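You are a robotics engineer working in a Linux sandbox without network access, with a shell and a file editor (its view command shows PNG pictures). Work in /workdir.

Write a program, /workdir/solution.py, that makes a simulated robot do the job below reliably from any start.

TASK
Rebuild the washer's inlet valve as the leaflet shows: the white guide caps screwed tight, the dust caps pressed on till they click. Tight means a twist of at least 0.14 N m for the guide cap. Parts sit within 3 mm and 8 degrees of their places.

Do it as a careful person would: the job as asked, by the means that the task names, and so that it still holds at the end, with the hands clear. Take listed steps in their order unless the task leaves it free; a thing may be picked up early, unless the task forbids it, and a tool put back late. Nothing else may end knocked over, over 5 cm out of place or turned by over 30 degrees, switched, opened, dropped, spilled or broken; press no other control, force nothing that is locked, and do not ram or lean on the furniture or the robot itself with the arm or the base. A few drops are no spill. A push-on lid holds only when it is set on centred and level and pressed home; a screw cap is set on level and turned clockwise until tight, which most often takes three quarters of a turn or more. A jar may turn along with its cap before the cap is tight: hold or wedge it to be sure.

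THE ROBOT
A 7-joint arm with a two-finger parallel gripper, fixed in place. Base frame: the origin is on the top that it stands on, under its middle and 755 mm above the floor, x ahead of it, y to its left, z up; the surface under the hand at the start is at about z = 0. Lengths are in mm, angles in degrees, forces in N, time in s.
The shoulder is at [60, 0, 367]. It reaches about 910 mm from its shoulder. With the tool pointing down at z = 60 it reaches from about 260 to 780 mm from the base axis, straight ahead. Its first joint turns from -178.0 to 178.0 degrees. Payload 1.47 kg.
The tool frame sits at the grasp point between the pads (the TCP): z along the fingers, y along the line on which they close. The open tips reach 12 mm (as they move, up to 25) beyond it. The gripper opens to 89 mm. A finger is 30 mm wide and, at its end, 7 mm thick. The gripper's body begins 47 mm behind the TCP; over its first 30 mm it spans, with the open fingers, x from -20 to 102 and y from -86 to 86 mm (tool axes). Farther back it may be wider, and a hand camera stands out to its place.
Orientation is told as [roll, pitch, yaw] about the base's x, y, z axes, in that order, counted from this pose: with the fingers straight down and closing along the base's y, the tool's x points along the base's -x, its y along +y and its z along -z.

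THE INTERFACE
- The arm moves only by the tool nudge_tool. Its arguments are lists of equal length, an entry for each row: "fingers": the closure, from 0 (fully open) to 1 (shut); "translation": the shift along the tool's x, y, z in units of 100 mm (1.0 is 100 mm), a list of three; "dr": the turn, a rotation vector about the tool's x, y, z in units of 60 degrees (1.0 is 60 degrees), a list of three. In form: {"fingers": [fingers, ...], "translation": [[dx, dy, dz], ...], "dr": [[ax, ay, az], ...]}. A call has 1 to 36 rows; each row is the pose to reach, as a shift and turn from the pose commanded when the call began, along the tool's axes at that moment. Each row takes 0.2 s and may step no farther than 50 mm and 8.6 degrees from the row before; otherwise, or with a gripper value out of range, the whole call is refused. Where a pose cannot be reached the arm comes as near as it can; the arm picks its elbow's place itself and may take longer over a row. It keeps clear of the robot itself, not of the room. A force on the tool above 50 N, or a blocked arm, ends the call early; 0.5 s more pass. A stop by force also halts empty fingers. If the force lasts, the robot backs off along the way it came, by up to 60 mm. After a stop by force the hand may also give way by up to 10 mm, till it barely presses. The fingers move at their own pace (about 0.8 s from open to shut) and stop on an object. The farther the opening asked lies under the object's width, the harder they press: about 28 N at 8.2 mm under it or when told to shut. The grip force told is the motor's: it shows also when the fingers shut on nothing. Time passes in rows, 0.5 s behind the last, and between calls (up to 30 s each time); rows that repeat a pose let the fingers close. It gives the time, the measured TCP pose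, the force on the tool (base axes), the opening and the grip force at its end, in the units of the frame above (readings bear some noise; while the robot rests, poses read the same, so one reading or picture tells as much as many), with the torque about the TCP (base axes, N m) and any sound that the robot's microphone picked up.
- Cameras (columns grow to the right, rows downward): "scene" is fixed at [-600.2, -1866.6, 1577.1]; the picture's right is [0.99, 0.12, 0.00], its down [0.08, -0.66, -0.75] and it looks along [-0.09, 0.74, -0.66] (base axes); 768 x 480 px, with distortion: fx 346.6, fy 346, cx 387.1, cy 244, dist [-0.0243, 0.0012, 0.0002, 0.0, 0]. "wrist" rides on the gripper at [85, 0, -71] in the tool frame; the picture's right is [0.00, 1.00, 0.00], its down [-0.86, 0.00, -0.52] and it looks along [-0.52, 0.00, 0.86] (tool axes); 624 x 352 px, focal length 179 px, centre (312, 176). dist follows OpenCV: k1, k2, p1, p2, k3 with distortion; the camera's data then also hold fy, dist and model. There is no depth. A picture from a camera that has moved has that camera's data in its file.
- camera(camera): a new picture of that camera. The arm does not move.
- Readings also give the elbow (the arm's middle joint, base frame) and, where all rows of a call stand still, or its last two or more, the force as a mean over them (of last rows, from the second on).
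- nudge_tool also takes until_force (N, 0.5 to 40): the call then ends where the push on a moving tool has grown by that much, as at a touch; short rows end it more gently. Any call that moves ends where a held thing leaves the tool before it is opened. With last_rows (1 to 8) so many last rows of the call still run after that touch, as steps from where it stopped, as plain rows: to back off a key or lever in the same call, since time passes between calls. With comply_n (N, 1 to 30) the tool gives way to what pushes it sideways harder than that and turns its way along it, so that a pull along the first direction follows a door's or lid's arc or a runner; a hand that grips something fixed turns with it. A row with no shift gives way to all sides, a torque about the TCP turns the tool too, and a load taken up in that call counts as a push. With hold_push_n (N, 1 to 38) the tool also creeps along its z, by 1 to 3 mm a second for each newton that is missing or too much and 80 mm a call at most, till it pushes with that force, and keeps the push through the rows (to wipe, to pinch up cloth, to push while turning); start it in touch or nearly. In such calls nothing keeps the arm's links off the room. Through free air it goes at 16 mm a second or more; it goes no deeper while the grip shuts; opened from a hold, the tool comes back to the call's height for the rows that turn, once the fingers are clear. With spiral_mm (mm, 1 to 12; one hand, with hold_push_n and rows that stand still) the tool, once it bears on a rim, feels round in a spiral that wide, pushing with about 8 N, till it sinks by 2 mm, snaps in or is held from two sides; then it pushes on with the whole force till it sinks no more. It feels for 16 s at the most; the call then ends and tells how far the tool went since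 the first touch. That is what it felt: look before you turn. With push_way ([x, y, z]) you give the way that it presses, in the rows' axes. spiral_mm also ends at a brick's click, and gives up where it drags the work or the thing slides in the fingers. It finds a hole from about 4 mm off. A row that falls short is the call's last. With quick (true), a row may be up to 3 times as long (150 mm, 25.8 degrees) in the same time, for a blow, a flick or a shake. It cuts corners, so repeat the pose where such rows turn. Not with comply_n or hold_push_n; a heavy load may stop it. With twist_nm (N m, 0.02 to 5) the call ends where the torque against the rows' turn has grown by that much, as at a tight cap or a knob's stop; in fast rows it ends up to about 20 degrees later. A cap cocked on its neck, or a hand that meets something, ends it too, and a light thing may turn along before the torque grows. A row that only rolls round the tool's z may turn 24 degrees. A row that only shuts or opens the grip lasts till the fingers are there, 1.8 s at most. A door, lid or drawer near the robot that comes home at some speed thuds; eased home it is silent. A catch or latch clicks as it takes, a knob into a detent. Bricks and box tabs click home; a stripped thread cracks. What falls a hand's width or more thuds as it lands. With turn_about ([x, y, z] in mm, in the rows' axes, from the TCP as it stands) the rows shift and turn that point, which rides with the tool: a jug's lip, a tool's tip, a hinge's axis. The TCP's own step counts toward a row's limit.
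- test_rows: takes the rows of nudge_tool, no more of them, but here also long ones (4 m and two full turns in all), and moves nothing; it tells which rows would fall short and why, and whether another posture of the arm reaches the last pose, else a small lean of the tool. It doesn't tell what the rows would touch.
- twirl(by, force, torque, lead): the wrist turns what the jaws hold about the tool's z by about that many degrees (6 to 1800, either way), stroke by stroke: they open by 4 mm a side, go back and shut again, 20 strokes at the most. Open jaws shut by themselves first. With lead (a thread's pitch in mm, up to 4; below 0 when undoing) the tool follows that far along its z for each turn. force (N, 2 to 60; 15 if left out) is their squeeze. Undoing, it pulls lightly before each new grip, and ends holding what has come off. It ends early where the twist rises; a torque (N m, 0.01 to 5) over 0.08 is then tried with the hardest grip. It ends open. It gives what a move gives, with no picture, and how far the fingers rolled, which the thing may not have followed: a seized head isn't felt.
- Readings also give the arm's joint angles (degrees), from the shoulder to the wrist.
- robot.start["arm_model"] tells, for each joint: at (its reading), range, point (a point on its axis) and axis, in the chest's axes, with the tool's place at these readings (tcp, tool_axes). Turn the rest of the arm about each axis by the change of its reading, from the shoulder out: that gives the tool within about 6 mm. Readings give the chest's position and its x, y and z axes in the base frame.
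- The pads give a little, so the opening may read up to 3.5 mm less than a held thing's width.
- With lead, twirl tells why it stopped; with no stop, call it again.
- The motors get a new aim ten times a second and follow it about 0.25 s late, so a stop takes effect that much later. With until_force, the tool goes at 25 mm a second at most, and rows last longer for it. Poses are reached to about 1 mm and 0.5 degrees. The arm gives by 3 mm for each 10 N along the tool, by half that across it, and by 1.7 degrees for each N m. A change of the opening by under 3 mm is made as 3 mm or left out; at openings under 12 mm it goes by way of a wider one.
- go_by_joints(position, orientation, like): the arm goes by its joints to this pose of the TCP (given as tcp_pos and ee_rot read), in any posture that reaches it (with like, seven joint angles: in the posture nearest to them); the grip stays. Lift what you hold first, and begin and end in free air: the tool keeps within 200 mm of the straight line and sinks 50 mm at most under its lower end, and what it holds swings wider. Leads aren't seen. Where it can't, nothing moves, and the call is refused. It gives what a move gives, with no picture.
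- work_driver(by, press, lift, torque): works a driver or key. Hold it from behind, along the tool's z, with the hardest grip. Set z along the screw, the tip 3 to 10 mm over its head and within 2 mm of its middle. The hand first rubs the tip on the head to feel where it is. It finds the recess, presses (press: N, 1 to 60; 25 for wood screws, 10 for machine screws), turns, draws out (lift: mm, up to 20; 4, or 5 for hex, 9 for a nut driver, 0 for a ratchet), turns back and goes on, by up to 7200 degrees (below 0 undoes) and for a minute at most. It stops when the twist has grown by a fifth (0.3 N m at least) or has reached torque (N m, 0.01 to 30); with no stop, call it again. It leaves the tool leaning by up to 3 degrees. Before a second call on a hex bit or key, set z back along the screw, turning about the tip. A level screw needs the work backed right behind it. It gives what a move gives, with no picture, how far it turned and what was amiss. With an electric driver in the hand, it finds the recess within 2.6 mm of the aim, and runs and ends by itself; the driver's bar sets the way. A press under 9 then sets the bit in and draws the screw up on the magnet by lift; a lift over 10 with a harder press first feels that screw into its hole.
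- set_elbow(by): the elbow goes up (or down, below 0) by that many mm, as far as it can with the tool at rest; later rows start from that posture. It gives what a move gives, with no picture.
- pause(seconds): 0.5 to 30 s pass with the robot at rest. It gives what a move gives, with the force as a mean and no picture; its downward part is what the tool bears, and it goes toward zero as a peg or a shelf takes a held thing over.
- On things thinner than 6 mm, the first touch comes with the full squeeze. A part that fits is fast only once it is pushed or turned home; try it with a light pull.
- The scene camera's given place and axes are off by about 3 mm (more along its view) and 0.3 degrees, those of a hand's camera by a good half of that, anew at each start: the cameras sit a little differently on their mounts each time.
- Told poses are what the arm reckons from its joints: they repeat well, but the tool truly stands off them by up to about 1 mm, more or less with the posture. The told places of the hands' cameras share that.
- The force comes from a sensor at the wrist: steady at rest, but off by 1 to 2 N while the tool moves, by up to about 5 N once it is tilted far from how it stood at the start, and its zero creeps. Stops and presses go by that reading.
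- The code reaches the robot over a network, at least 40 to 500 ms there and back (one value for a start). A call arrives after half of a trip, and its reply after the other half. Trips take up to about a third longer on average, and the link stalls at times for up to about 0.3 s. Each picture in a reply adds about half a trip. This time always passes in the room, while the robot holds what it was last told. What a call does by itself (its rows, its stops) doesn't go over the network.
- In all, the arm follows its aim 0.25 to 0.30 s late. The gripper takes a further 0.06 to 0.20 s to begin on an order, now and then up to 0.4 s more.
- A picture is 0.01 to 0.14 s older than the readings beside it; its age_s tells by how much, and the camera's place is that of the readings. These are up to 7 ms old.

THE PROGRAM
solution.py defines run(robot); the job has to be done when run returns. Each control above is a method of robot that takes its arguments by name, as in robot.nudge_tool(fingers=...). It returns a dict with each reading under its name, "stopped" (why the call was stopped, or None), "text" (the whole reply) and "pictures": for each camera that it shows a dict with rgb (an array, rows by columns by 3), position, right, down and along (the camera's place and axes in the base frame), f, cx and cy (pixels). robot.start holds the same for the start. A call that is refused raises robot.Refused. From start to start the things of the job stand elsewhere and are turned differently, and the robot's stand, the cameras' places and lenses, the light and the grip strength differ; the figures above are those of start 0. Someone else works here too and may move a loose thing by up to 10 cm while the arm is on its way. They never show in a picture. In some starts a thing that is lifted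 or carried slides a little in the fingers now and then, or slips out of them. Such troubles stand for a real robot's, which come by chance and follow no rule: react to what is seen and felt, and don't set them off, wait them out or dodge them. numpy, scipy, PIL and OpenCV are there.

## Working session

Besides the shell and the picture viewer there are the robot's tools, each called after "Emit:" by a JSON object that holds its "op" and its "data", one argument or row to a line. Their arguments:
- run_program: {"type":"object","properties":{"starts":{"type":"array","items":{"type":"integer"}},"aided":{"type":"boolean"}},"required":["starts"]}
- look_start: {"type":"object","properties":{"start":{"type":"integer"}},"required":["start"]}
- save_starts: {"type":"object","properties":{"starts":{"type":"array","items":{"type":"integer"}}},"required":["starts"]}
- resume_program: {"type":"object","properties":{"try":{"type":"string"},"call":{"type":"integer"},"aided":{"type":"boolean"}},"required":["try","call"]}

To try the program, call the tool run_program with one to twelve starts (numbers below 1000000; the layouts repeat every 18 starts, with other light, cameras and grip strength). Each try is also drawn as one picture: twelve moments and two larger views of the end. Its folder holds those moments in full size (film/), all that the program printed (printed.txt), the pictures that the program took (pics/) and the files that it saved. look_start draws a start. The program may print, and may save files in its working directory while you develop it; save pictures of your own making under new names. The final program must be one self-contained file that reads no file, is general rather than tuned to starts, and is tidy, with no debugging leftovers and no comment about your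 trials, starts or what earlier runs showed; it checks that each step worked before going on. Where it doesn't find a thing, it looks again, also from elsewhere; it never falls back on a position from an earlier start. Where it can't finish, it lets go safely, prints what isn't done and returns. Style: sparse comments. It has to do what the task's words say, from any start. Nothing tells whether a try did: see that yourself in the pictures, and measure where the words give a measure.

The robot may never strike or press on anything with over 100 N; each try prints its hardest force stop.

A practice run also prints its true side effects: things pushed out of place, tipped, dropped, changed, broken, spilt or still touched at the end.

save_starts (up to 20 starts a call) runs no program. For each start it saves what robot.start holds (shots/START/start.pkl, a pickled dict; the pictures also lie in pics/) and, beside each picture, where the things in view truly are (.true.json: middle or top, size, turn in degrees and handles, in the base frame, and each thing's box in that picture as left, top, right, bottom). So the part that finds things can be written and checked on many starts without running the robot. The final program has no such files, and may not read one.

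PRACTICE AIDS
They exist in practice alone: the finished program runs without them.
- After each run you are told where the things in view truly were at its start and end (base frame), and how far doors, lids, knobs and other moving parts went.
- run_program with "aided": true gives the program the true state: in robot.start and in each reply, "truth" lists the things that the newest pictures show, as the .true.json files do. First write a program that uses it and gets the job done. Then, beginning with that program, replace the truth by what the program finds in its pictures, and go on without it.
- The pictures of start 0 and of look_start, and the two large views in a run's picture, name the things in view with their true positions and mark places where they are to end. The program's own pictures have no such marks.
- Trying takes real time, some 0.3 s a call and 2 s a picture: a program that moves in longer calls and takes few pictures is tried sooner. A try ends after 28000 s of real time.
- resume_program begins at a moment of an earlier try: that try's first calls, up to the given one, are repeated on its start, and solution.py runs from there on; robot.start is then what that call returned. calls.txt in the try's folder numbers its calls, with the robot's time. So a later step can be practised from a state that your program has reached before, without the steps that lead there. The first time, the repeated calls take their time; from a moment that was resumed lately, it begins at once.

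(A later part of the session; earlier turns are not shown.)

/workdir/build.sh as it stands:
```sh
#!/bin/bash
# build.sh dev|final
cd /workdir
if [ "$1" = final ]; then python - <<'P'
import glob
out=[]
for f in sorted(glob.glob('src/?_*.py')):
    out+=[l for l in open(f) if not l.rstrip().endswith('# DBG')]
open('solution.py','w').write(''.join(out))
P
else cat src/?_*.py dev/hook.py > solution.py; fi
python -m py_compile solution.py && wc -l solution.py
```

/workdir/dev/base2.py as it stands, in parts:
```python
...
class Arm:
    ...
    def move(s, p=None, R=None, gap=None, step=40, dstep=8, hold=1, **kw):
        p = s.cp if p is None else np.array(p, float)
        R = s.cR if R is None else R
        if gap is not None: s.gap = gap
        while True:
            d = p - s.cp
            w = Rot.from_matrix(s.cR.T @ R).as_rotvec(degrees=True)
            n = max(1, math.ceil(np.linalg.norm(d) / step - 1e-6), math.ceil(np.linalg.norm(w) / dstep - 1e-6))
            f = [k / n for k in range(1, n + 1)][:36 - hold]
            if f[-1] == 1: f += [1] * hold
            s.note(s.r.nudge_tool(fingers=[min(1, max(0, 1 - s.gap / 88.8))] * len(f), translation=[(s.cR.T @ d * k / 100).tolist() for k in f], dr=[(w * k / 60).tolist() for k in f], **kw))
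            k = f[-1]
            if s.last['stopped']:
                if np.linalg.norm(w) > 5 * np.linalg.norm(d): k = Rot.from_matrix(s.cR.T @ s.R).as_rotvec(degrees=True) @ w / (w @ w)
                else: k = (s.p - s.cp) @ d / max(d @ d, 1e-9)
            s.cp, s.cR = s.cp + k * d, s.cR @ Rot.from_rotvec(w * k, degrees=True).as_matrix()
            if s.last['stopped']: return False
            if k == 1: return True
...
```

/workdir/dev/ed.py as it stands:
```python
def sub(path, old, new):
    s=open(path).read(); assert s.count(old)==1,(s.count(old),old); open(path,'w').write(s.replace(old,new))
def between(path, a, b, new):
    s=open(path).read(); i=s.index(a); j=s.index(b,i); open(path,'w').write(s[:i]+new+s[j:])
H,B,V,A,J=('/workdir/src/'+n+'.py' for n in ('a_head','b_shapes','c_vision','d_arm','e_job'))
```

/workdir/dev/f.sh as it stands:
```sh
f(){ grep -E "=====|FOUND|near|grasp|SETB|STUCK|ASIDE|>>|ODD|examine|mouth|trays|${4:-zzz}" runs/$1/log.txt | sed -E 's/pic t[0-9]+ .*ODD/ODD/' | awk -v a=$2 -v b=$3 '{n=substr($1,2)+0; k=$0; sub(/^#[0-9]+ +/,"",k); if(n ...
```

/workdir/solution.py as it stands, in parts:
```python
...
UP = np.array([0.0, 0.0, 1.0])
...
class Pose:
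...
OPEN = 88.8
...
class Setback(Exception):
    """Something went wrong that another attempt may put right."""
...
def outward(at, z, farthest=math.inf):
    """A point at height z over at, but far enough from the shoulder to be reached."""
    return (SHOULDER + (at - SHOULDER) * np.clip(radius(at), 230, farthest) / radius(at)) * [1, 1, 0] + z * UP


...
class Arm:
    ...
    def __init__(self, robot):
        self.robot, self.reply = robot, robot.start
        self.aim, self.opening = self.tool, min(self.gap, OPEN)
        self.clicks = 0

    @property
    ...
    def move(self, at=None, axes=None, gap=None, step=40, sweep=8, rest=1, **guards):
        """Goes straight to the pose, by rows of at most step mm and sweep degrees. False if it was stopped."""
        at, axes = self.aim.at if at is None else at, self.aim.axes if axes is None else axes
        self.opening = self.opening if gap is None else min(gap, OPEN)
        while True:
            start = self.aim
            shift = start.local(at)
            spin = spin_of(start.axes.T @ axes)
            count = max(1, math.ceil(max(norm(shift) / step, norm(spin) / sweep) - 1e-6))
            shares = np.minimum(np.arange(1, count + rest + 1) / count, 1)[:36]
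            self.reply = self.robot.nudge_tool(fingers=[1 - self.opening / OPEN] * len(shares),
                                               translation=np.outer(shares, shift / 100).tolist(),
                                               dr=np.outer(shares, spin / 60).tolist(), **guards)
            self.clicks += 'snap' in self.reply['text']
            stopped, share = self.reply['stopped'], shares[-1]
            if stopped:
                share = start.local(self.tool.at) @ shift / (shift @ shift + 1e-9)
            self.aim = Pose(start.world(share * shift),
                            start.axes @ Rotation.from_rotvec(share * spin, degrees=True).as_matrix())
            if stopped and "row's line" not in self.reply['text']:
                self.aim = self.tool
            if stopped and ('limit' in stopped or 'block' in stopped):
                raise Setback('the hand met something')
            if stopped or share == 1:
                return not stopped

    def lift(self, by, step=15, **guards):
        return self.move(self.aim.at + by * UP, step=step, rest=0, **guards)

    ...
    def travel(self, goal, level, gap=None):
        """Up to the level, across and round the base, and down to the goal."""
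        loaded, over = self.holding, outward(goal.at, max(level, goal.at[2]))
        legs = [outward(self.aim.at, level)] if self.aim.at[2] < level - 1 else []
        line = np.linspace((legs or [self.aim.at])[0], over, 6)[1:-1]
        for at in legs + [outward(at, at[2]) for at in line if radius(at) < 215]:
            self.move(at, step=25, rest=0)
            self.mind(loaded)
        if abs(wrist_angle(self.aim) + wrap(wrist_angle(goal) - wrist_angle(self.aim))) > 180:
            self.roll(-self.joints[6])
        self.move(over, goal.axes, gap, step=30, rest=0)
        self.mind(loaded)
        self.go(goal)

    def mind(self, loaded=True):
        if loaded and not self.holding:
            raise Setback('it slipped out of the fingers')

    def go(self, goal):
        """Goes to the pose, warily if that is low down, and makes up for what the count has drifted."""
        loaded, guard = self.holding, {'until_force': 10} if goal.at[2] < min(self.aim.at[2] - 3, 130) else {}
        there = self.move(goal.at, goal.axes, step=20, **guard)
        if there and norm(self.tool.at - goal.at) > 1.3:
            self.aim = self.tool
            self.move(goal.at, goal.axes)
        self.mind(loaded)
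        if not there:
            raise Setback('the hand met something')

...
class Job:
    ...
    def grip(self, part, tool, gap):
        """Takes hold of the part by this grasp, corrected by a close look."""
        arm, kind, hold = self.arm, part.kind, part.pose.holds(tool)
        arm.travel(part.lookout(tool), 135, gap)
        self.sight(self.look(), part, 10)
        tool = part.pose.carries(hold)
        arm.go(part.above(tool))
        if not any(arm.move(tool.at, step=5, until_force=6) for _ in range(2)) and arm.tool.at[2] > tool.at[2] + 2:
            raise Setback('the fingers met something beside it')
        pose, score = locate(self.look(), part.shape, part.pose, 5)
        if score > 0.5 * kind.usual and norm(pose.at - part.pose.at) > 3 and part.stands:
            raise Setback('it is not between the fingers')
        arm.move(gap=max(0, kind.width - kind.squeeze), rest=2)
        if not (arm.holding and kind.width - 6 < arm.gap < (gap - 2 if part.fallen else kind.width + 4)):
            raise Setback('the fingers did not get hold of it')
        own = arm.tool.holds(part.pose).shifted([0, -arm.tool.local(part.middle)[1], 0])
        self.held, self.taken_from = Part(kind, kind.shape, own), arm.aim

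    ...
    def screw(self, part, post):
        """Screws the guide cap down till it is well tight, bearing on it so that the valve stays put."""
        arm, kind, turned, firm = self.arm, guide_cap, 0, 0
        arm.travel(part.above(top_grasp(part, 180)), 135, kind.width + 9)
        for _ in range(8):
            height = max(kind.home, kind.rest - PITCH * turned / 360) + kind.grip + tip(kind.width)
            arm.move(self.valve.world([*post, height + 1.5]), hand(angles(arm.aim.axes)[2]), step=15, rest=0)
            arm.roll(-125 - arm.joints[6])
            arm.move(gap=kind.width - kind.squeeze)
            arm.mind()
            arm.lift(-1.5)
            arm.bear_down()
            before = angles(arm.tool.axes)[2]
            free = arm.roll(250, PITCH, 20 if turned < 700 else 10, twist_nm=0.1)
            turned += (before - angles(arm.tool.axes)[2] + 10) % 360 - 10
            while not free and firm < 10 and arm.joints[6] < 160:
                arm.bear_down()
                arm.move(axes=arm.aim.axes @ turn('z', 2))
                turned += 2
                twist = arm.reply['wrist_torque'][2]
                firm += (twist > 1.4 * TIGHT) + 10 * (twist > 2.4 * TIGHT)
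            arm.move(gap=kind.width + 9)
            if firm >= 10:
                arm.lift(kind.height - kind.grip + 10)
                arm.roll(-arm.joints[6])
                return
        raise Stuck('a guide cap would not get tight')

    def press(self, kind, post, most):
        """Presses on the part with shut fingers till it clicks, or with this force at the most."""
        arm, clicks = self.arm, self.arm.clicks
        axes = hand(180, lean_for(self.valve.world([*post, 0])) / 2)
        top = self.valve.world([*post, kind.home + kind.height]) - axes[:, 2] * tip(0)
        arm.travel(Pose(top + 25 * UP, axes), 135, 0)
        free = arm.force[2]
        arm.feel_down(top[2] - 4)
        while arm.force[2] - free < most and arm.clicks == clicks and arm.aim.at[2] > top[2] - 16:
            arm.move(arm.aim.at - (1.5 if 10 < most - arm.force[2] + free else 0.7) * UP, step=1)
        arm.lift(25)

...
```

View /workdir/runs/016_start101/film.png

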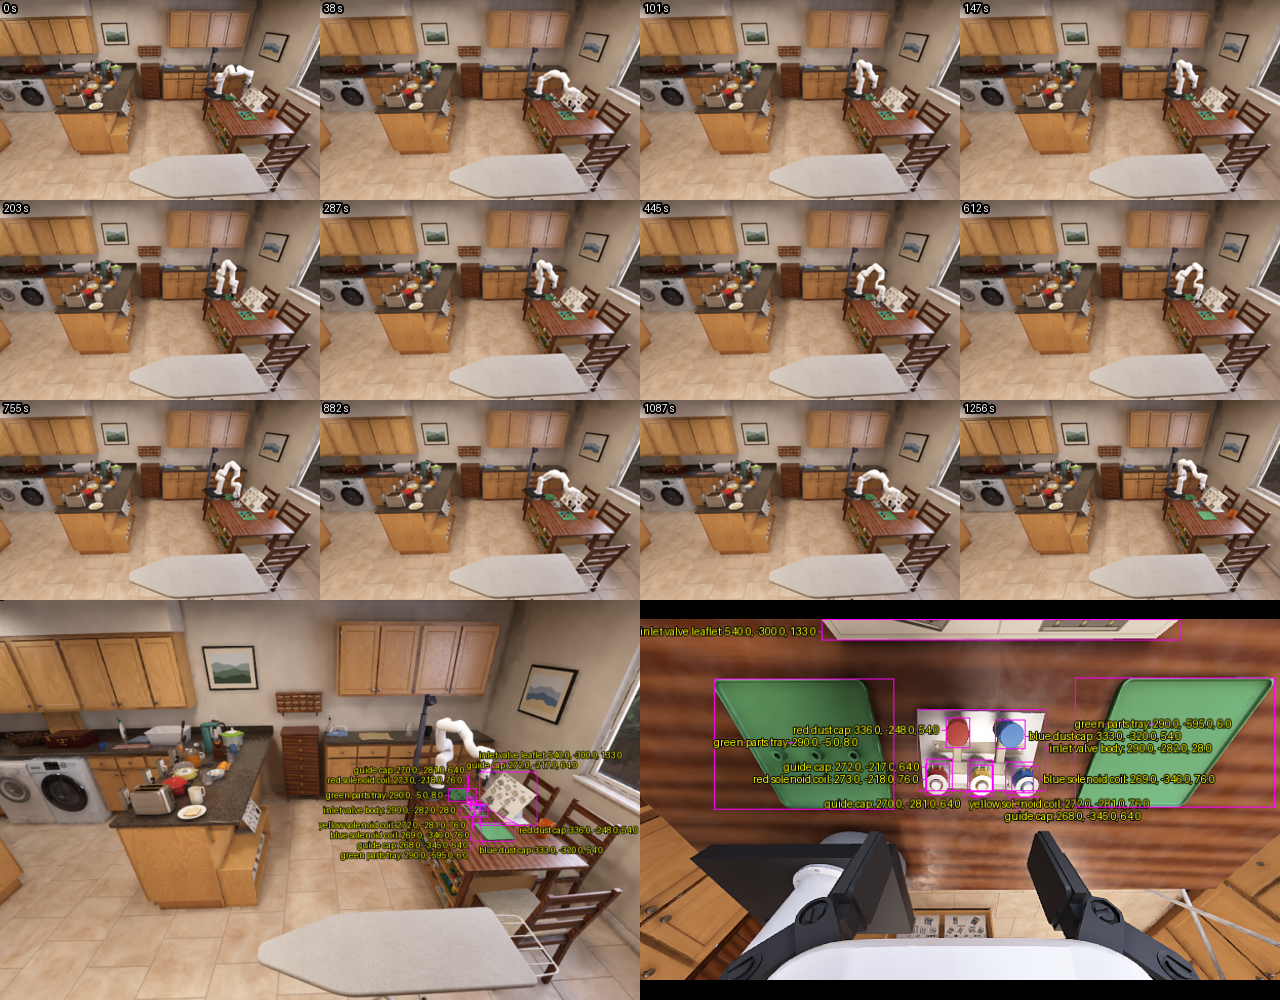

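```bash
cd /workdir && for r in 100 101 102; do echo $r; ls runs/016_start$r/pics | grep png | tail -32 | tr '\n' ' '; echo; awk '$1>620{printf "%s:%s ", $1, substr($4,1,3)}' runs/016_start$r/calls.txt; echo; done; grep -l "slipped" runs/*/printed.txt | xargs grep -h slipped | grep -v "^t " | sort | uniq -c
```

```text
100
636_wrist.png 645_wrist.png 648_wrist.png 653_wrist.png 657_wrist.png 660_wrist.png 666_wrist.png 675_wrist.png 680_wrist.png 684_wrist.png 687_wrist.png 693_wrist.png 701_wrist.png 707_wrist.png 711_wrist.png 714_wrist.png 720_wrist.png 747_wrist.png 754_wrist.png 767_wrist.png 772_wrist.png 776_wrist.png 779_wrist.png 786_wrist.png 796_wrist.png 810_wrist.png 813_wrist.png 816_wrist.png 820_wrist.png 823_wrist.png 827_wrist.png 831_wrist.png 
621:go_ 622:cam 623:tes 624:nud 625:nud 626:cam 627:nud 628:nud 629:cam 630:nud 631:nud 632:nud 633:nud 634:nud 635:cam 636:nud 637:nud 638:nud 639:nud 640:nud 641:nud 642:nud 643:cam 644:nud 645:nud 646:nud 647:go_ 648:cam 649:tes 650:nud 651:nud 652:cam 653:nud 654:nud 655:cam 656:nud 657:nud 658:nud 659:nud 660:nud 661:cam 662:nud 663:nud 664:nud 665:nud 666:nud 667:nud 668:nud 669:nud 670:nud 671:nud 672:nud 673:nud 674:nud 675:nud 676:nud 677:nud 678:nud 679:nud 680:nud 681:nud 682:nud 683:nud 684:nud 685:nud 686:nud 687:cam 688:nud 689:nud 690:nud 691:nud 692:nud 693:nud 694:cam 695:nud 696:nud 697:nud 698:nud 699:nud 700:nud 701:nud 702:nud 703:nud 704:nud 705:nud 706:nud 707:cam 708:nud 709:nud 710:nud 711:go_ 712:cam 713:tes 714:nud 715:nud 716:cam 717:nud 718:nud 719:cam 720:nud 721:nud 722:nud 723:nud 724:nud 725:cam 726:nud 727:nud 728:nud 729:nud 730:nud 731:nud 732:nud 733:nud 734:nud 735:cam 736:nud 737:nud 738:nud 739:nud 740:nud 741:nud 742:nud 743:nud 744:nud 745:nud 746:nud 747:nud 748:nud 749:cam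 750:nud 751:nud 752:cam 753:nud 754:nud 755:cam 756:nud 757:nud 758:nud 759:cam 760:nud 761:nud 762:cam 763:nud 764:nud 765:nud 766:cam 767:nud 768:nud 769:cam 770:nud 771:nud 772:nud 773:nud 774:nud 
101
625_wrist.png 634_wrist.png 637_wrist.png 642_wrist.png 646_wrist.png 649_wrist.png 655_wrist.png 663_wrist.png 669_wrist.png 673_wrist.png 676_wrist.png 682_wrist.png 690_wrist.png 695_wrist.png 700_wrist.png 703_wrist.png 709_wrist.png 717_wrist.png 732_wrist.png 737_wrist.png 741_wrist.png 744_wrist.png 750_wrist.png 758_wrist.png 765_wrist.png 781_wrist.png 784_wrist.png 787_wrist.png 791_wrist.png 794_wrist.png 798_wrist.png 801_wrist.png 
621:nud 622:nud 623:nud 624:nud 625:nud 626:cam 627:nud 628:nud 629:nud 630:nud 631:nud 632:nud 633:nud 634:cam 635:nud 636:nud 637:nud 638:go_ 639:cam 640:tes 641:nud 642:nud 643:cam 644:nud 645:nud 646:cam 647:nud 648:nud 649:nud 650:nud 651:nud 652:cam 653:nud 654:nud 655:nud 656:nud 657:nud 658:nud 659:nud 660:cam 661:nud 662:nud 663:nud 664:nud 665:nud 666:nud 667:nud 668:nud 669:nud 670:nud 671:nud 672:nud 673:nud 674:cam 675:nud 676:nud 677:nud 678:go_ 679:cam 680:tes 681:nud 682:nud 683:cam 684:nud 685:nud 686:cam 687:nud 688:nud 689:nud 690:nud 691:nud 692:cam 693:nud 694:nud 695:nud 696:nud 697:nud 698:nud 699:nud 700:cam 701:nud 702:nud 703:nud 704:nud 705:nud 706:nud 707:cam 708:nud 709:nud 710:nud 711:nud 712:nud 713:nud 714:nud 715:nud 716:nud 717:nud 718:nud 719:nud 720:nud 721:nud 722:cam 723:nud 724:nud 725:cam 726:nud 727:nud 728:cam 729:nud 730:nud 731:nud 732:cam 733:nud 734:nud 735:cam 736:nud 737:nud 738:nud 739:cam 740:nud 741:nud 742:cam 743:nud 744:nud 745:nud 746:nud 747:nud 
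102
633_wrist.png 636_wrist.png 640_wrist.png 644_wrist.png 649_wrist.png 652_wrist.png 658_wrist.png 666_wrist.png 671_wrist.png 675_wrist.png 678_wrist.png 685_wrist.png 693_wrist.png 698_wrist.png 702_wrist.png 705_wrist.png 711_wrist.png 724_wrist.png 738_wrist.png 743_wrist.png 747_wrist.png 750_wrist.png 757_wrist.png 765_wrist.png 772_wrist.png 786_wrist.png 789_wrist.png 792_wrist.png 797_wrist.png 800_wrist.png 804_wrist.png 807_wrist.png 
621:nud 622:nud 623:cam 624:nud 625:nud 626:nud 627:nud 628:nud 629:cam 630:nud 631:nud 632:nud 633:nud 634:nud 635:nud 636:nud 637:cam 638:nud 639:nud 640:nud 641:go_ 642:cam 643:tes 644:nud 645:nud 646:cam 647:nud 648:nud 649:cam 650:nud 651:nud 652:nud 653:nud 654:nud 655:cam 656:nud 657:nud 658:nud 659:nud 660:nud 661:nud 662:nud 663:nud 664:nud 665:nud 666:nud 667:cam 668:nud 669:nud 670:nud 671:nud 672:nud 673:nud 674:nud 675:nud 676:nud 677:nud 678:nud 679:nud 680:nud 681:cam 682:nud 683:nud 684:nud 685:go_ 686:cam 687:tes 688:nud 689:nud 690:cam 691:nud 692:nud 693:cam 694:nud 695:nud 696:nud 697:nud 698:nud 699:cam 700:nud 701:nud 702:nud 703:nud 704:nud 705:nud 706:nud 707:cam 708:nud 709:nud 710:nud 711:nud 712:nud 713:nud 714:cam 715:nud 716:nud 717:nud 718:nud 719:nud 720:nud 721:nud 722:nud 723:nud 724:nud 725:nud 726:nud 727:nud 728:cam 729:nud 730:nud 731:cam 732:nud 733:nud 734:cam 735:nud 736:nud 737:nud 738:cam 739:nud 740:nud 741:cam 742:nud 743:nud 744:nud 745:cam 746:nud 747:nud 748:cam 749:nud 750:nud 751:nud 752:nud 753:nud 
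      4 Trying the blue dust cap again: it slipped out of the fingers.
      1 Trying the diaphragm again: it slipped out of the fingers.
      1 Trying the guide cap again: it slipped out of the fingers.
      2 Trying the red dust cap again: it slipped out of the fingers.
      1 Trying the screen again: it slipped out of the fingers.
```

```bash
cd /workdir && python - <<'E'
import cv2,numpy as np
rows=[]
for r,ns in ((101,(703,709,717,732)),(101,(744,750,758,765)),(100,(714,720,747,754)),(102,(750,757,765,772))):
    rows.append(np.hstack([cv2.putText(np.ascontiguousarray(cv2.imread(f'runs/016_start{r}/pics/{n}_wrist.png')[::-1,::-1][:,130:494]),f'{r} {n}',(5,20),0,0.6,(0,0,255),2) for n in ns]))
cv2.imwrite('v/a.png',np.vstack(rows))
E
sed -n 685,712p runs/016_start101/calls.txt | tr '\n' ';'
```

```text
685 1163.7 s nudge_tool;686 1164.0 s camera;687 1166.6 s nudge_tool;688 1168.0 s nudge_tool;689 1169.7 s nudge_tool;690 1172.3 s nudge_tool;691 1173.5 s nudge_tool;692 1173.8 s camera;693 1176.2 s nudge_tool;694 1184.1 s nudge_tool;695 1185.5 s nudge_tool;696 1186.8 s nudge_tool;697 1188.0 s nudge_tool;698 1189.3 s nudge_tool;699 1190.5 s nudge_tool;700 1190.8 s camera;701 1192.7 s nudge_tool;702 1194.3 s nudge_tool;703 1195.7 s nudge_tool;704 1196.8 s nudge_tool;705 1198.5 s nudge_tool;706 1199.7 s nudge_tool;707 1200.0 s camera;708 1202.5 s nudge_tool;709 1204.1 s nudge_tool;710 1209.1 s nudge_tool;711 1210.5 s nudge_tool;712 1212.0 s nudge_tool;
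```

View /workdir/v/a.png

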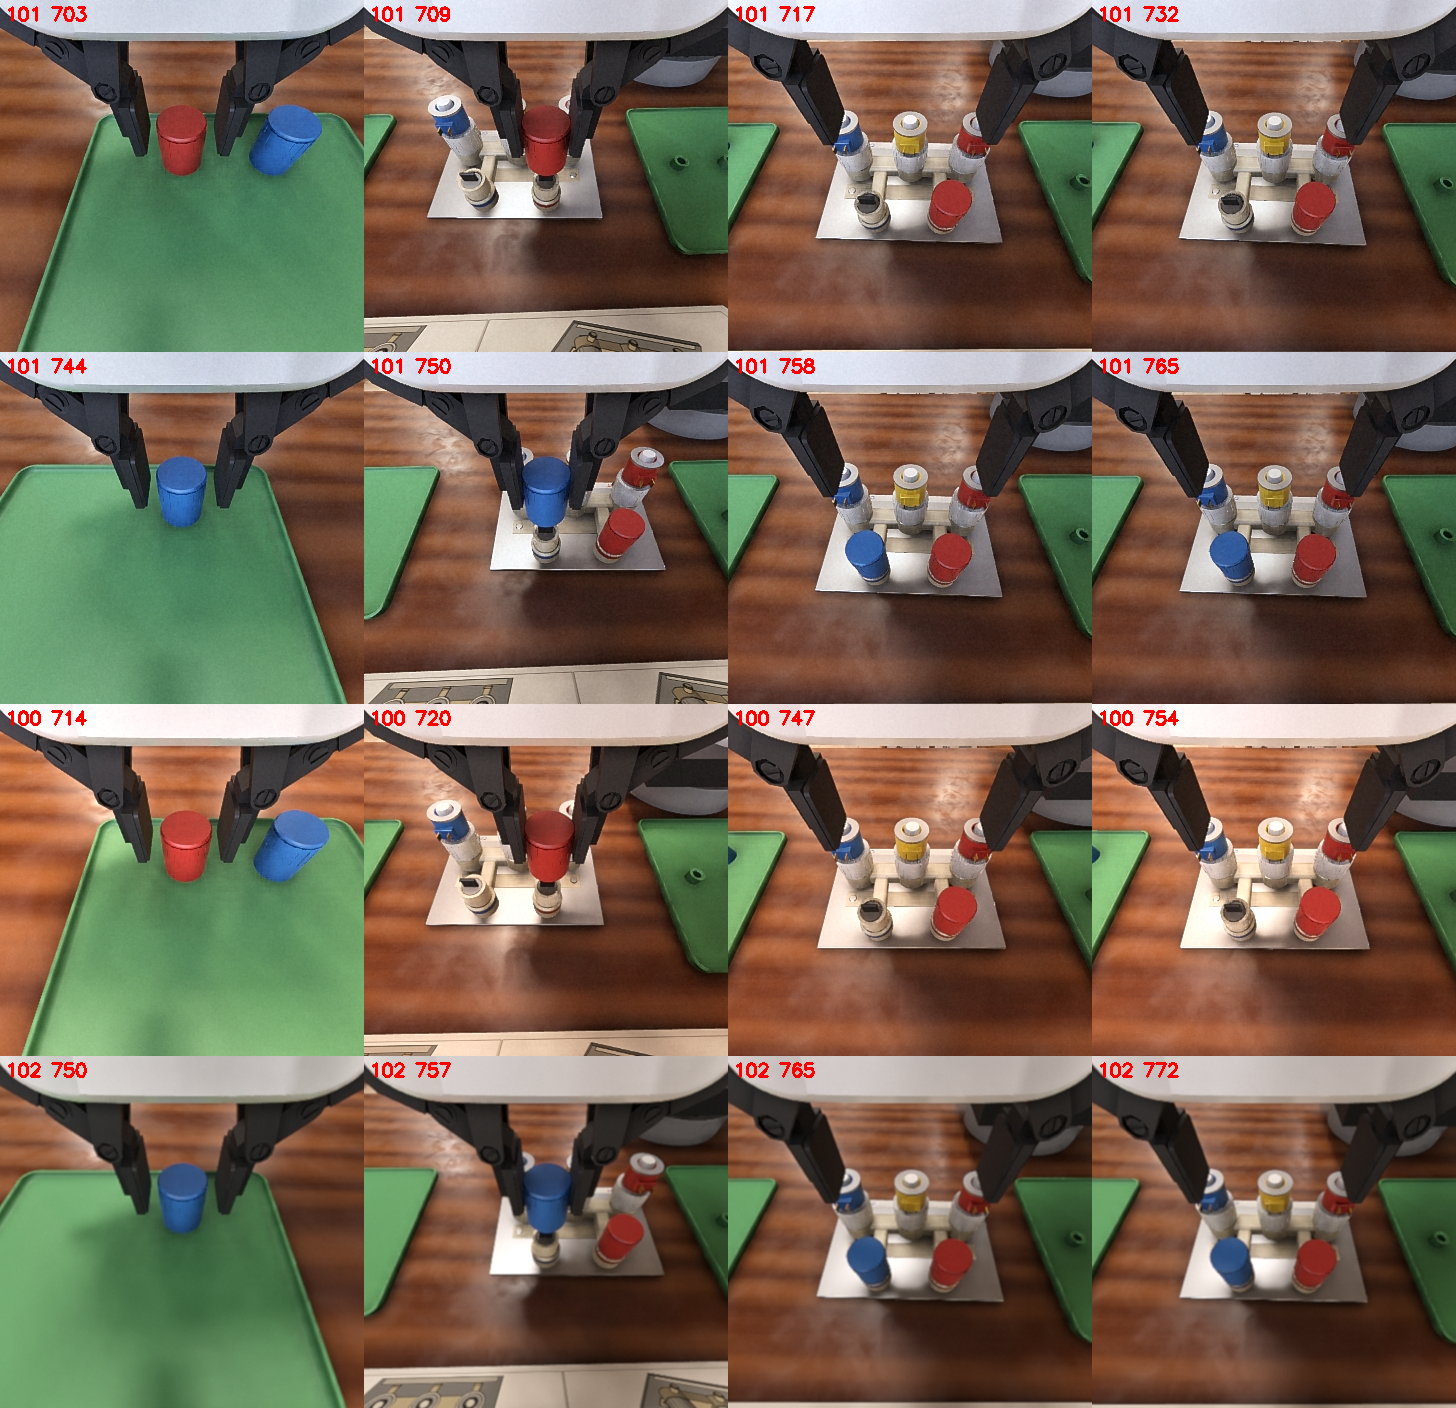

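```bash
cd /workdir && cat > /tmp/p.py <<'E'
exec(open('/workdir/dev/ed.py').read())
sub(A,"        self.clicks = 0\n","        self.loaded, self.clicks = False, 0\n")
sub(A,"""        self.opening = self.opening if gap is None else min(gap, OPEN)
""","""        if gap is not None:
            self.opening, self.loaded = min(gap, OPEN), False
""")
sub(A,"""    def lift(self, by""","""    def take(self, gap):
        self.move(gap=gap, rest=2)
        self.loaded = self.holding
        if not self.loaded:
            raise Setback('the fingers did not get hold of it')

    def mind(self):
        if self.loaded and not self.holding:
            raise Setback('it slipped out of the fingers')

    def lift(self, by""")
sub(A,"""    def mind(self, loaded=True):
        if loaded and not self.holding:
            raise Setback('it slipped out of the fingers')

""","")
sub(A,"loaded, over = self.holding, outward(goal.at, max(level, goal.at[2]))","over = outward(goal.at, max(level, goal.at[2]))")
sub(A,"loaded, guard = self.holding, {'until_force'","guard = {'until_force'")
s=open(A).read().replace('self.mind(loaded)','self.mind()'); open(A,'w').write(s)
sub(J,"""        arm.move(gap=max(0, kind.width - kind.squeeze), rest=2)
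        if not (arm.holding and kind.width - 6 < arm.gap < (gap - 2 if part.fallen else kind.width + 4)):
            raise Setback('the fingers did not get hold of it')
""","""        arm.take(max(0, kind.width - kind.squeeze))
        if not kind.width - 6 < arm.gap < (gap - 2 if part.fallen else kind.width + 4):
            raise Setback('the fingers shut on something else')
""")
sub(J,"""            arm.move(gap=kind.width - kind.squeeze)
            arm.mind()
""","""            arm.take(kind.width - kind.squeeze)
""")
sub(J,"""        arm.travel(Pose(top + 25 * UP, axes), 135, 0)
""","""        arm.move(gap=0)
        arm.travel(Pose(top + 25 * UP, axes), 135)
""")
E
python /tmp/p.py; grep -n "loaded\|mind(" src/*.py; ./build.sh dev; cat dev/drop.py >> solution.py
```

```text
src/d_arm.py:44:        self.loaded, self.clicks = False, 0
src/d_arm.py:71:            self.opening, self.loaded = min(gap, OPEN), False
src/d_arm.py:96:        self.loaded = self.holding
src/d_arm.py:97:        if not self.loaded:
src/d_arm.py:100:    def mind(self):
src/d_arm.py:101:        if self.loaded and not self.holding:
src/d_arm.py:130:            self.mind()
src/d_arm.py:134:        self.mind()
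src/d_arm.py:144:        self.mind()
src/e_job.py:495:        self.arm.mind()
src/e_job.py:587:            arm.mind()
1415 solution.py
```

Emit:
{"op": "run_program", "data": {
  "starts": [37,38,39,40,41,42],
  "aided": true
}}

```text
start 37: the program ran to its end; ended at 886 s after 495 calls; force stops 0; side effects: none; picture: runs/017_start37/film.png
truly, at the start (base frame, mm): inlet valve body middle [239.0, -225.0, 28.0], turned -97.0 degrees; red solenoid coil middle [297.0, -545.0, 19.0], turned -90.0 degrees; yellow solenoid coil middle [297.0, -610.0, 19.0], turned -90.0 degrees; blue solenoid coil middle [297.0, -480.0, 19.0], turned -90.0 degrees; guide cap middle [300.0, 115.0, 35.0], turned -90.0 degrees; guide cap middle [300.0, 45.0, 35.0], turned -90.0 degrees; guide cap middle [300.0, -25.0, 35.0], turned -90.0 degrees; red dust cap middle [178.0, -580.0, 25.0], turned -90.0 degrees; blue dust cap middle [178.0, -510.0, 25.0], turned -90.0 degrees; inlet valve leaflet middle [490.0, -250.0, 133.0], turned -90.0 degrees; sparkling water jug middle [580.0, 120.0, 65.0], turned 0.0 degrees; green parts tray middle [240.0, 45.0, 8.0], turned -90.0 degrees
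truly, at the end (base frame, mm): inlet valve body middle [239.0, -225.0, 28.0], turned -97.0 degrees; valve diaphragm middle [234.0, 132.0, 13.0], turned -75.0 degrees; steel plunger middle [240.0, 110.0, 20.0], turned -90.0 degrees; red solenoid coil middle [297.0, -545.0, 19.0], turned -90.0 degrees; valve diaphragm middle [180.0, 45.0, 13.0], turned -90.0 degrees; steel plunger middle [271.0, -36.0, 20.0], turned -111.0 degrees; yellow solenoid coil middle [297.0, -610.0, 19.0], turned -90.0 degrees; valve diaphragm middle [180.0, -20.0, 13.0], turned -90.0 degrees; steel plunger middle [240.0, -20.0, 20.0], turned -90.0 degrees; blue solenoid coil middle [297.0, -480.0, 19.0], turned -90.0 degrees; inlet screen middle [235.0, -510.0, 16.0], turned -90.0 degrees; inlet screen middle [253.0, -565.0, 16.0], turned 51.0 degrees; guide cap middle [382.0, -545.0, 30.0], turned -105.0 degrees; guide cap middle [300.0, 45.0, 35.0], turned -90.0 degrees; guide cap middle [396.0, 88.0, 30.0], turned -90.0 degrees; red dust cap middle [396.0, 179.0, 20.0], turned 1.0 degrees
[('plunger', 2), ('red dust cap', 1), ('diaphragm', 0), ('screen', 0), ('guide cap', 4)]
t 886.3 calls 495 ['#74 ASIDE [396.58 88.00 0.00] [0.00 -1.00 180.00] 0.10 -0.47', '#84 SETBACK a guide cap was in its way', '#98 SETBACK it is not where it was seen', '#179 ASIDE [396.58 168.00 0.00] [0.00 75.00 90.00] 14.80 4.04', '#372 SETBACK it slipped out of the fingers', '#453 ASIDE [396.04 -545.25 0.00] [0.00 60.00 180.00] 30.00 9.17']

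start 38: the program ran to its end; ended at 876 s after 437 calls; force stops 0; side effects: none; picture: runs/017_start38/film.png
truly, at the start (base frame, mm): inlet valve body middle [226.0, -192.0, 28.0], turned -92.0 degrees; red solenoid coil middle [297.0, -495.0, 19.0], turned -90.0 degrees; yellow solenoid coil middle [297.0, -560.0, 19.0], turned -90.0 degrees; blue solenoid coil middle [297.0, -430.0, 19.0], turned -90.0 degrees; guide cap middle [300.0, 165.0, 35.0], turned -90.0 degrees; guide cap middle [300.0, 95.0, 35.0], turned -90.0 degrees; guide cap middle [300.0, 25.0, 35.0], turned -90.0 degrees; red dust cap middle [178.0, -530.0, 25.0], turned -90.0 degrees; blue dust cap middle [178.0, -460.0, 25.0], turned -90.0 degrees; inlet valve leaflet middle [490.0, -200.0, 133.0], turned -90.0 degrees
truly, at the end (base frame, mm): inlet valve body middle [226.0, -192.0, 28.0], turned -92.0 degrees; valve diaphragm middle [270.0, 74.0, 13.0], turned -51.0 degrees; steel plunger middle [240.0, 160.0, 20.0], turned -89.0 degrees; red solenoid coil middle [297.0, -495.0, 19.0], turned -90.0 degrees; valve diaphragm middle [180.0, 95.0, 13.0], turned -90.0 degrees; steel plunger middle [240.0, 95.0, 20.0], turned -90.0 degrees; yellow solenoid coil middle [297.0, -560.0, 19.0], turned -90.0 degrees; valve diaphragm middle [180.0, 30.0, 13.0], turned -90.0 degrees; steel plunger middle [283.0, 43.0, 20.0], turned -115.0 degrees; blue solenoid coil middle [297.0, -430.0, 19.0], turned -90.0 degrees; inlet screen middle [235.0, -398.0, 14.0], turned -73.0 degrees; inlet screen middle [246.0, -439.0, 16.0], turned 9.0 degrees; guide cap middle [374.0, -496.0, 30.0], turned 83.0 degrees; guide cap middle [300.0, 95.0, 35.0], turned -90.0 degrees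; guide cap middle [397.0, 137.0, 30.0], turned -60.0 degrees; red dust cap middle [397.0, 216.0, 20.0], turned -31.0 degrees
[('plunger', 1), ('red dust cap', 2), ('diaphragm', 0), ('screen', 0), ('guide cap', 1)]
t 875.5 calls 437 ['#77 ASIDE [396.59 137.97 0.00] [0.00 -1.00 180.00] 0.22 -0.43', '#87 SETBACK a guide cap was in its way', '#166 ASIDE [396.57 -534.97 0.00] [0.00 0.00 135.00] 90.10 15.80', '#200 ASIDE [396.59 217.97 0.00] [0.00 75.00 90.00] 0.14 0.04', '#395 ASIDE [396.57 -494.97 0.00] [0.00 60.00 180.00] 37.10 11.18']

start 39: the program ran to its end; ended at 1932 s after 764 calls; force stops 0; side effects: none; picture: runs/017_start39/film.png
truly, at the start (base frame, mm): inlet valve body middle [281.0, -284.0, 28.0], turned -91.0 degrees; valve diaphragm middle [230.0, 60.0, 13.0], turned -90.0 degrees; steel plunger middle [290.0, 60.0, 20.0], turned -90.0 degrees; red solenoid coil middle [347.0, -595.0, 19.0], turned -90.0 degrees; valve diaphragm middle [230.0, -5.0, 13.0], turned -90.0 degrees; steel plunger middle [290.0, -5.0, 20.0], turned -90.0 degrees; yellow solenoid coil middle [347.0, -660.0, 19.0], turned -90.0 degrees; valve diaphragm middle [230.0, -70.0, 13.0], turned -90.0 degrees; steel plunger middle [290.0, -70.0, 20.0], turned -90.0 degrees; blue solenoid coil middle [347.0, -530.0, 19.0], turned -90.0 degrees; inlet screen middle [285.0, -560.0, 16.0], turned -90.0 degrees; inlet screen middle [285.0, -630.0, 16.0], turned -90.0 degrees; guide cap middle [350.0, 65.0, 35.0], turned -90.0 degrees; guide cap middle [350.0, -5.0, 35.0], turned -90.0 degrees; guide cap middle [350.0, -75.0, 35.0], turned -90.0 degrees; red dust cap middle [228.0, -630.0, 25.0], turned -90.0 degrees
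truly, at the end (base frame, mm): inlet valve body middle [281.0, -284.0, 28.0], turned -91.0 degrees; valve diaphragm middle [231.0, 59.0, 13.0], turned -90.0 degrees; steel plunger middle [290.0, 60.0, 20.0], turned -90.0 degrees; red solenoid coil middle [346.0, -603.0, 19.0], turned -90.0 degrees; valve diaphragm middle [230.0, -5.0, 13.0], turned -90.0 degrees; steel plunger middle [290.0, -5.0, 20.0], turned -90.0 degrees; yellow solenoid coil middle [360.0, -572.0, 20.0], turned 69.0 degrees; valve diaphragm middle [230.0, -70.0, 13.0], turned -90.0 degrees; steel plunger middle [274.0, -75.0, 20.0], turned -75.0 degrees; blue solenoid coil middle [346.0, -525.0, 19.0], turned -87.0 degrees; inlet screen middle [283.0, -561.0, 16.0], turned -86.0 degrees; inlet screen middle [312.0, -533.0, 14.0], turned -132.0 degrees; guide cap middle [350.0, 65.0, 35.0], turned -90.0 degrees; guide cap middle [350.0, -5.0, 35.0], turned -90.0 degrees; guide cap middle [350.0, -75.0, 35.0], turned -90.0 degrees; red dust cap middle [228.0, -630.0, 25.0], turned -90.0 degrees
[('plunger', 3), ('blue dust cap', 'stuck'), ('screen', 'stuck'), ('yellow coil', 'never')]
t 1931.9 calls 764 ['#75 SETBACK it is not where it was seen', '#94 SETBACK it is not where it was seen', '#113 SETBACK it is not where it was seen', '#205 ASIDE [445.85 117.03 0.00] [0.00 75.00 90.00] 0.22 0.06', '#313 STUCK no blue dust cap is in sight', '#332 SETBACK first it slipped out of the fingers']

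start 40: the program ran to its end; ended at 1078 s after 575 calls; force stops 0; side effects: none; picture: runs/017_start40/film.png
truly, at the start (base frame, mm): inlet valve body middle [246.0, -222.0, 28.0], turned -106.0 degrees; valve diaphragm middle [180.0, 110.0, 13.0], turned -90.0 degrees; steel plunger middle [240.0, 110.0, 20.0], turned -90.0 degrees; red solenoid coil middle [297.0, -545.0, 19.0], turned -90.0 degrees; valve diaphragm middle [180.0, 45.0, 13.0], turned -90.0 degrees; steel plunger middle [240.0, 45.0, 20.0], turned -90.0 degrees; yellow solenoid coil middle [297.0, -610.0, 19.0], turned -90.0 degrees; valve diaphragm middle [180.0, -20.0, 13.0], turned -90.0 degrees; steel plunger middle [240.0, -20.0, 20.0], turned -90.0 degrees; blue solenoid coil middle [297.0, -480.0, 19.0], turned -90.0 degrees; inlet screen middle [235.0, -510.0, 16.0], turned -90.0 degrees; inlet screen middle [235.0, -580.0, 16.0], turned -90.0 degrees; guide cap middle [300.0, 115.0, 35.0], turned -90.0 degrees; guide cap middle [300.0, 45.0, 35.0], turned -90.0 degrees; guide cap middle [300.0, -25.0, 35.0], turned -90.0 degrees; red dust cap middle [178.0, -580.0, 25.0], turned -90.0 degrees
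truly, at the end (base frame, mm): inlet valve body middle [246.0, -222.0, 28.0], turned -106.0 degrees; valve diaphragm middle [277.0, -3.0, 13.0], turned -128.0 degrees; steel plunger middle [240.0, 110.0, 20.0], turned -90.0 degrees; red solenoid coil middle [377.0, -391.0, 17.0], turned 173.0 degrees; valve diaphragm middle [180.0, 45.0, 13.0], turned -90.0 degrees; steel plunger middle [240.0, 45.0, 20.0], turned -90.0 degrees; yellow solenoid coil middle [297.0, -610.0, 19.0], turned -90.0 degrees; valve diaphragm middle [180.0, -20.0, 13.0], turned -90.0 degrees; steel plunger middle [231.0, -72.0, 4.0], turned -75.0 degrees; blue solenoid coil middle [297.0, -480.0, 19.0], turned -90.0 degrees; inlet screen middle [235.0, -510.0, 16.0], turned -90.0 degrees; inlet screen middle [262.0, -504.0, 16.0], turned -13.0 degrees; guide cap middle [300.0, 115.0, 35.0], turned -90.0 degrees; guide cap middle [300.0, 45.0, 35.0], turned -90.0 degrees; guide cap middle [397.0, 84.0, 30.0], turned -75.0 degrees; red dust cap middle [178.0, -580.0, 25.0], turned -90.0 degrees
[('plunger', 'never'), ('diaphragm', 1), ('screen', 0), ('red coil', 'never')]
t 1078.5 calls 575 ['#66 SETBACK it is out of reach', '#83 SETBACK it is out of reach', '#99 SETBACK it is out of reach', '#115 SETBACK it is out of reach', '#138 SETBACK it is not where it was seen', '#170 SETBACK it is out of reach']

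start 41: the program ran to its end; ended at 1212 s after 523 calls; force stops 0; side effects: none; picture: runs/017_start41/film.png
truly, at the start (base frame, mm): inlet valve body middle [300.0, -236.0, 28.0], turned -86.0 degrees; valve diaphragm middle [230.0, 110.0, 13.0], turned -90.0 degrees; steel plunger middle [290.0, 110.0, 20.0], turned -90.0 degrees; red solenoid coil middle [347.0, -545.0, 19.0], turned -90.0 degrees; valve diaphragm middle [230.0, 45.0, 13.0], turned -90.0 degrees; steel plunger middle [290.0, 45.0, 20.0], turned -90.0 degrees; yellow solenoid coil middle [347.0, -610.0, 19.0], turned -90.0 degrees; valve diaphragm middle [230.0, -20.0, 13.0], turned -90.0 degrees; steel plunger middle [290.0, -20.0, 20.0], turned -90.0 degrees; blue solenoid coil middle [347.0, -480.0, 19.0], turned -90.0 degrees; inlet screen middle [285.0, -510.0, 16.0], turned -90.0 degrees; inlet screen middle [285.0, -580.0, 16.0], turned -90.0 degrees; guide cap middle [350.0, 115.0, 35.0], turned -90.0 degrees; guide cap middle [350.0, 45.0, 35.0], turned -90.0 degrees; guide cap middle [350.0, -25.0, 35.0], turned -90.0 degrees; red dust cap middle [228.0, -580.0, 25.0], turned -90.0 degrees
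truly, at the end (base frame, mm): inlet valve body middle [300.0, -236.0, 28.0], turned -86.0 degrees; valve diaphragm middle [448.0, 59.0, 8.0], turned 119.0 degrees; steel plunger middle [290.0, 110.0, 20.0], turned -90.0 degrees; red solenoid coil middle [347.0, -545.0, 19.0], turned -90.0 degrees; valve diaphragm middle [230.0, 45.0, 13.0], turned -90.0 degrees; steel plunger middle [282.0, 27.0, 20.0], turned -73.0 degrees; yellow solenoid coil middle [347.0, -610.0, 19.0], turned -90.0 degrees; valve diaphragm middle [230.0, -20.0, 13.0], turned -90.0 degrees; steel plunger middle [290.0, -20.0, 20.0], turned -90.0 degrees; blue solenoid coil middle [347.0, -480.0, 19.0], turned -90.0 degrees; inlet screen middle [285.0, -510.0, 16.0], turned -90.0 degrees; inlet screen middle [314.0, -497.0, 16.0], turned 11.0 degrees; guide cap middle [325.0, -63.0, 20.0], turned 174.0 degrees; guide cap middle [350.0, 45.0, 35.0], turned -90.0 degrees; guide cap middle [353.0, -25.0, 35.0], turned -90.0 degrees; red dust cap middle [228.0, -580.0, 25.0], turned -90.0 degrees
[('plunger', 0), ('blue dust cap', 2), ('diaphragm', 1), ('screen', 0), ('guide cap', 'never')]
t 1211.7 calls 523 ['#133 ASIDE [446.97 168.28 0.00] [0.00 -35.00 -90.00] 39.90 10.09', '#170 ASIDE [446.97 168.28 0.00] [0.00 75.00 90.00] 14.90 4.05', '#254 ASIDE [446.97 48.28 0.00] [-0.00 60.00 90.00] 47.61 6.53', '#381 SETBACK the hand met something', '#399 SETBACK the fingers met something beside it', '#413 SETBACK the hand met something']

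start 42: the program ran to its end; ended at 1918 s after 747 calls; force stops 0; side effects: none; picture: runs/017_start42/film.png
truly, at the start (base frame, mm): inlet valve body middle [292.0, -233.0, 28.0], turned -87.0 degrees; valve diaphragm middle [230.0, 110.0, 13.0], turned -90.0 degrees; steel plunger middle [290.0, 110.0, 20.0], turned -90.0 degrees; red solenoid coil middle [347.0, -545.0, 19.0], turned -90.0 degrees; valve diaphragm middle [230.0, 45.0, 13.0], turned -90.0 degrees; steel plunger middle [290.0, 45.0, 20.0], turned -90.0 degrees; yellow solenoid coil middle [347.0, -610.0, 19.0], turned -90.0 degrees; valve diaphragm middle [230.0, -20.0, 13.0], turned -90.0 degrees; steel plunger middle [290.0, -20.0, 20.0], turned -90.0 degrees; blue solenoid coil middle [347.0, -480.0, 19.0], turned -90.0 degrees; inlet screen middle [285.0, -510.0, 16.0], turned -90.0 degrees; inlet screen middle [285.0, -580.0, 16.0], turned -90.0 degrees; guide cap middle [350.0, 115.0, 35.0], turned -90.0 degrees; guide cap middle [350.0, 45.0, 35.0], turned -90.0 degrees; guide cap middle [350.0, -25.0, 35.0], turned -90.0 degrees; red dust cap middle [228.0, -580.0, 25.0], turned -90.0 degrees
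truly, at the end (base frame, mm): inlet valve body middle [292.0, -233.0, 28.0], turned -87.0 degrees; valve diaphragm middle [230.0, 110.0, 13.0], turned -90.0 degrees; steel plunger middle [290.0, 110.0, 20.0], turned -90.0 degrees; red solenoid coil middle [347.0, -545.0, 19.0], turned -90.0 degrees; valve diaphragm middle [261.0, -23.0, 13.0], turned -115.0 degrees; steel plunger middle [290.0, 45.0, 20.0], turned -90.0 degrees; yellow solenoid coil middle [333.0, -446.0, 25.0], turned -139.0 degrees; valve diaphragm middle [230.0, -20.0, 13.0], turned -90.0 degrees; steel plunger middle [452.0, 91.0, 4.0], turned -44.0 degrees; blue solenoid coil middle [347.0, -480.0, 19.0], turned -90.0 degrees; inlet screen middle [285.0, -510.0, 16.0], turned -90.0 degrees; inlet screen middle [431.0, 106.0, 9.0], turned 57.0 degrees; guide cap middle [350.0, 115.0, 35.0], turned -90.0 degrees; guide cap middle [350.0, 45.0, 35.0], turned -90.0 degrees; guide cap middle [350.0, -25.0, 35.0], turned -90.0 degrees; red dust cap middle [228.0, -580.0, 25.0], turned -90.0 degrees
[('plunger', 'never'), ('blue dust cap', 1), ('diaphragm', 0), ('screen', 0), ('yellow coil', 'never')]
t 1918.3 calls 747 ['#102 SETBACK it is not where it was seen', '#133 SETBACK it is not where it was seen', '#143 SETBACK it is out of reach', '#153 SETBACK it is out of reach', '#163 SETBACK it is out of reach', '#189 ASIDE [443.60 87.01 0.00] [0.00 0.00 135.00] 90.10 4.25']
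```

```bash
cd /workdir; . dev/f.sh; f 017_start39 55 420 | head -120
```

```text
#60 examine plunger [195.40 -121.06 4.20] 0.63 90 -> None
#67 examine plunger [278.15 -231.92 23] 0.70 0 -> [[290.96 -217.19 23] 0.54 0]
#70 examine plunger [273.35 -76.14 19.50] 0.63 0 -> [[274.35 -75.14 19.50] 1.38 0]
#70 FOUND [273.93 -75.54 19.50] [0 0 1] 1.38
#71 grasp -4.22 [0 0 -165] 23 [0 0 40.78] None
#75 near plunger 0.16 [272.64 -76.37 5] -90
#75 SETBACK it is not where it was seen
#89 examine plunger [289.85 -71.14 19.50] 0.53 0 -> [[289.85 -72.14 19.50] 2.02 0]
#89 FOUND [289.69 -71.83 19.50] [0 0 1] 2.02
#90 grasp -4.47 [0 0 180] 23 [0 0 40.78] None
#94 near plunger 0.13 [289.95 -71.46 5] -90
#94 SETBACK it is not where it was seen
#108 examine plunger [273.35 -75.64 19.50] 0.57 0 -> [[274.44 -74.42 19.50] 1.44 0]
#108 FOUND [274.42 -74.43 19.50] [0 0 1] 1.44
#109 grasp -4.10 [0 0 165] 23 [0 0 40.78] None
#113 near plunger 0.12 [273.19 -75.25 5] 0
#113 SETBACK it is not where it was seen
#127 examine plunger [289.85 -71.14 19.50] 0.52 0 -> [[289.85 -72.14 19.50] 2.05 0]
#127 FOUND [289.76 -72.09 19.50] [0 0 1] 2.05
#128 grasp -4.41 [0 0 -165] 23 [0 0 40.78] None
#132 near plunger 0.18 [290.12 -70.97 5] -90
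#148 ===== blue dust cap
#155 examine blue dust cap [226.81 -560.14 23.70] 1.06 0 -> [[226.81 -561.14 23.70] 1.17 0]
#155 mouth 1.02 True
#156 grasp -5 [0 0 180] 46 [0 0 43.50] None
#160 near blue dust cap 0.69 [226.43 -560.85 5] -90
#177    ODD [[blue dust cap [202 -404 16] 18 89]]
#187 examine blue dust cap [201.81 -405.35 15.80] 0.75 90 -> [[200.63 -404.01 15.80] 0.79 90]
#189 grasp -1.94 [0 0 108.12] 45.60 [17 -0 21.53] None
#193 near blue dust cap 0.66 [206.59 -422.22 15.80] 108.19
#193 mouth 1.03 False
#193 FOUND [200.75 -404.45 15.80] [0.31 -0.95 -0] 0.79
#194 grasp -4.38 [0 -15 108.19] 45.60 [-17.20 -0 26.03] None
#198 near blue dust cap 0.74 [194.89 -387.20 15.80] -71.87
#204    ODD [[blue dust cap [201 -405 38] 18 89]]
#205 ASIDE [445.85 117.03 0] [0 75 90] 0.22 0.06
#219    ODD [[blue dust cap [446 118 20] -17 0]]
#313 STUCK no blue dust cap is in sight
#315 ===== diaphragm
#322 examine diaphragm [229.35 60.03 12.85] 1.04 0 -> [[229.35 59.03 12.85] 1.29 0]
#323 grasp -5 [0 -9.85 180] 28 [1.62 0 34.29] None
#327 near diaphragm 0.73 [229.29 58.79 5] -90
#332 SETBACK first it slipped out of the fingers
#334 ===== screen
#342 examine screen [282.31 -630.64 15.65] 0.92 0 -> [[283.31 -631.64 15.65] 0.96 0]
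#343 grasp -5 [0 0 90] 17 [0 0 38.46] None
#347 near screen 0.53 [283.66 -630.80 5] -89.82
#364    ODD [[inlet screen [336 -571 14] 109 90] [blue dust cap [446 118 20] -17 0]]
#375 examine screen [332.24 -574.27 11.95] 1.08 117 -> [[339.88 -579.65 13.90] 0.58 90]
#382 examine screen [222.14 -388.42 10.65] 0.51 0 -> None
#386    ODD [[inlet screen [336 -571 14] 109 90]]
#389 examine screen [300.58 -387.80 8.90] 0.84 90 -> None
#415 examine screen [310.71 0.73 13.90] 0.55 90 -> None
#418 examine screen [317.97 88.81 13.90] 0.51 90 -> None
```

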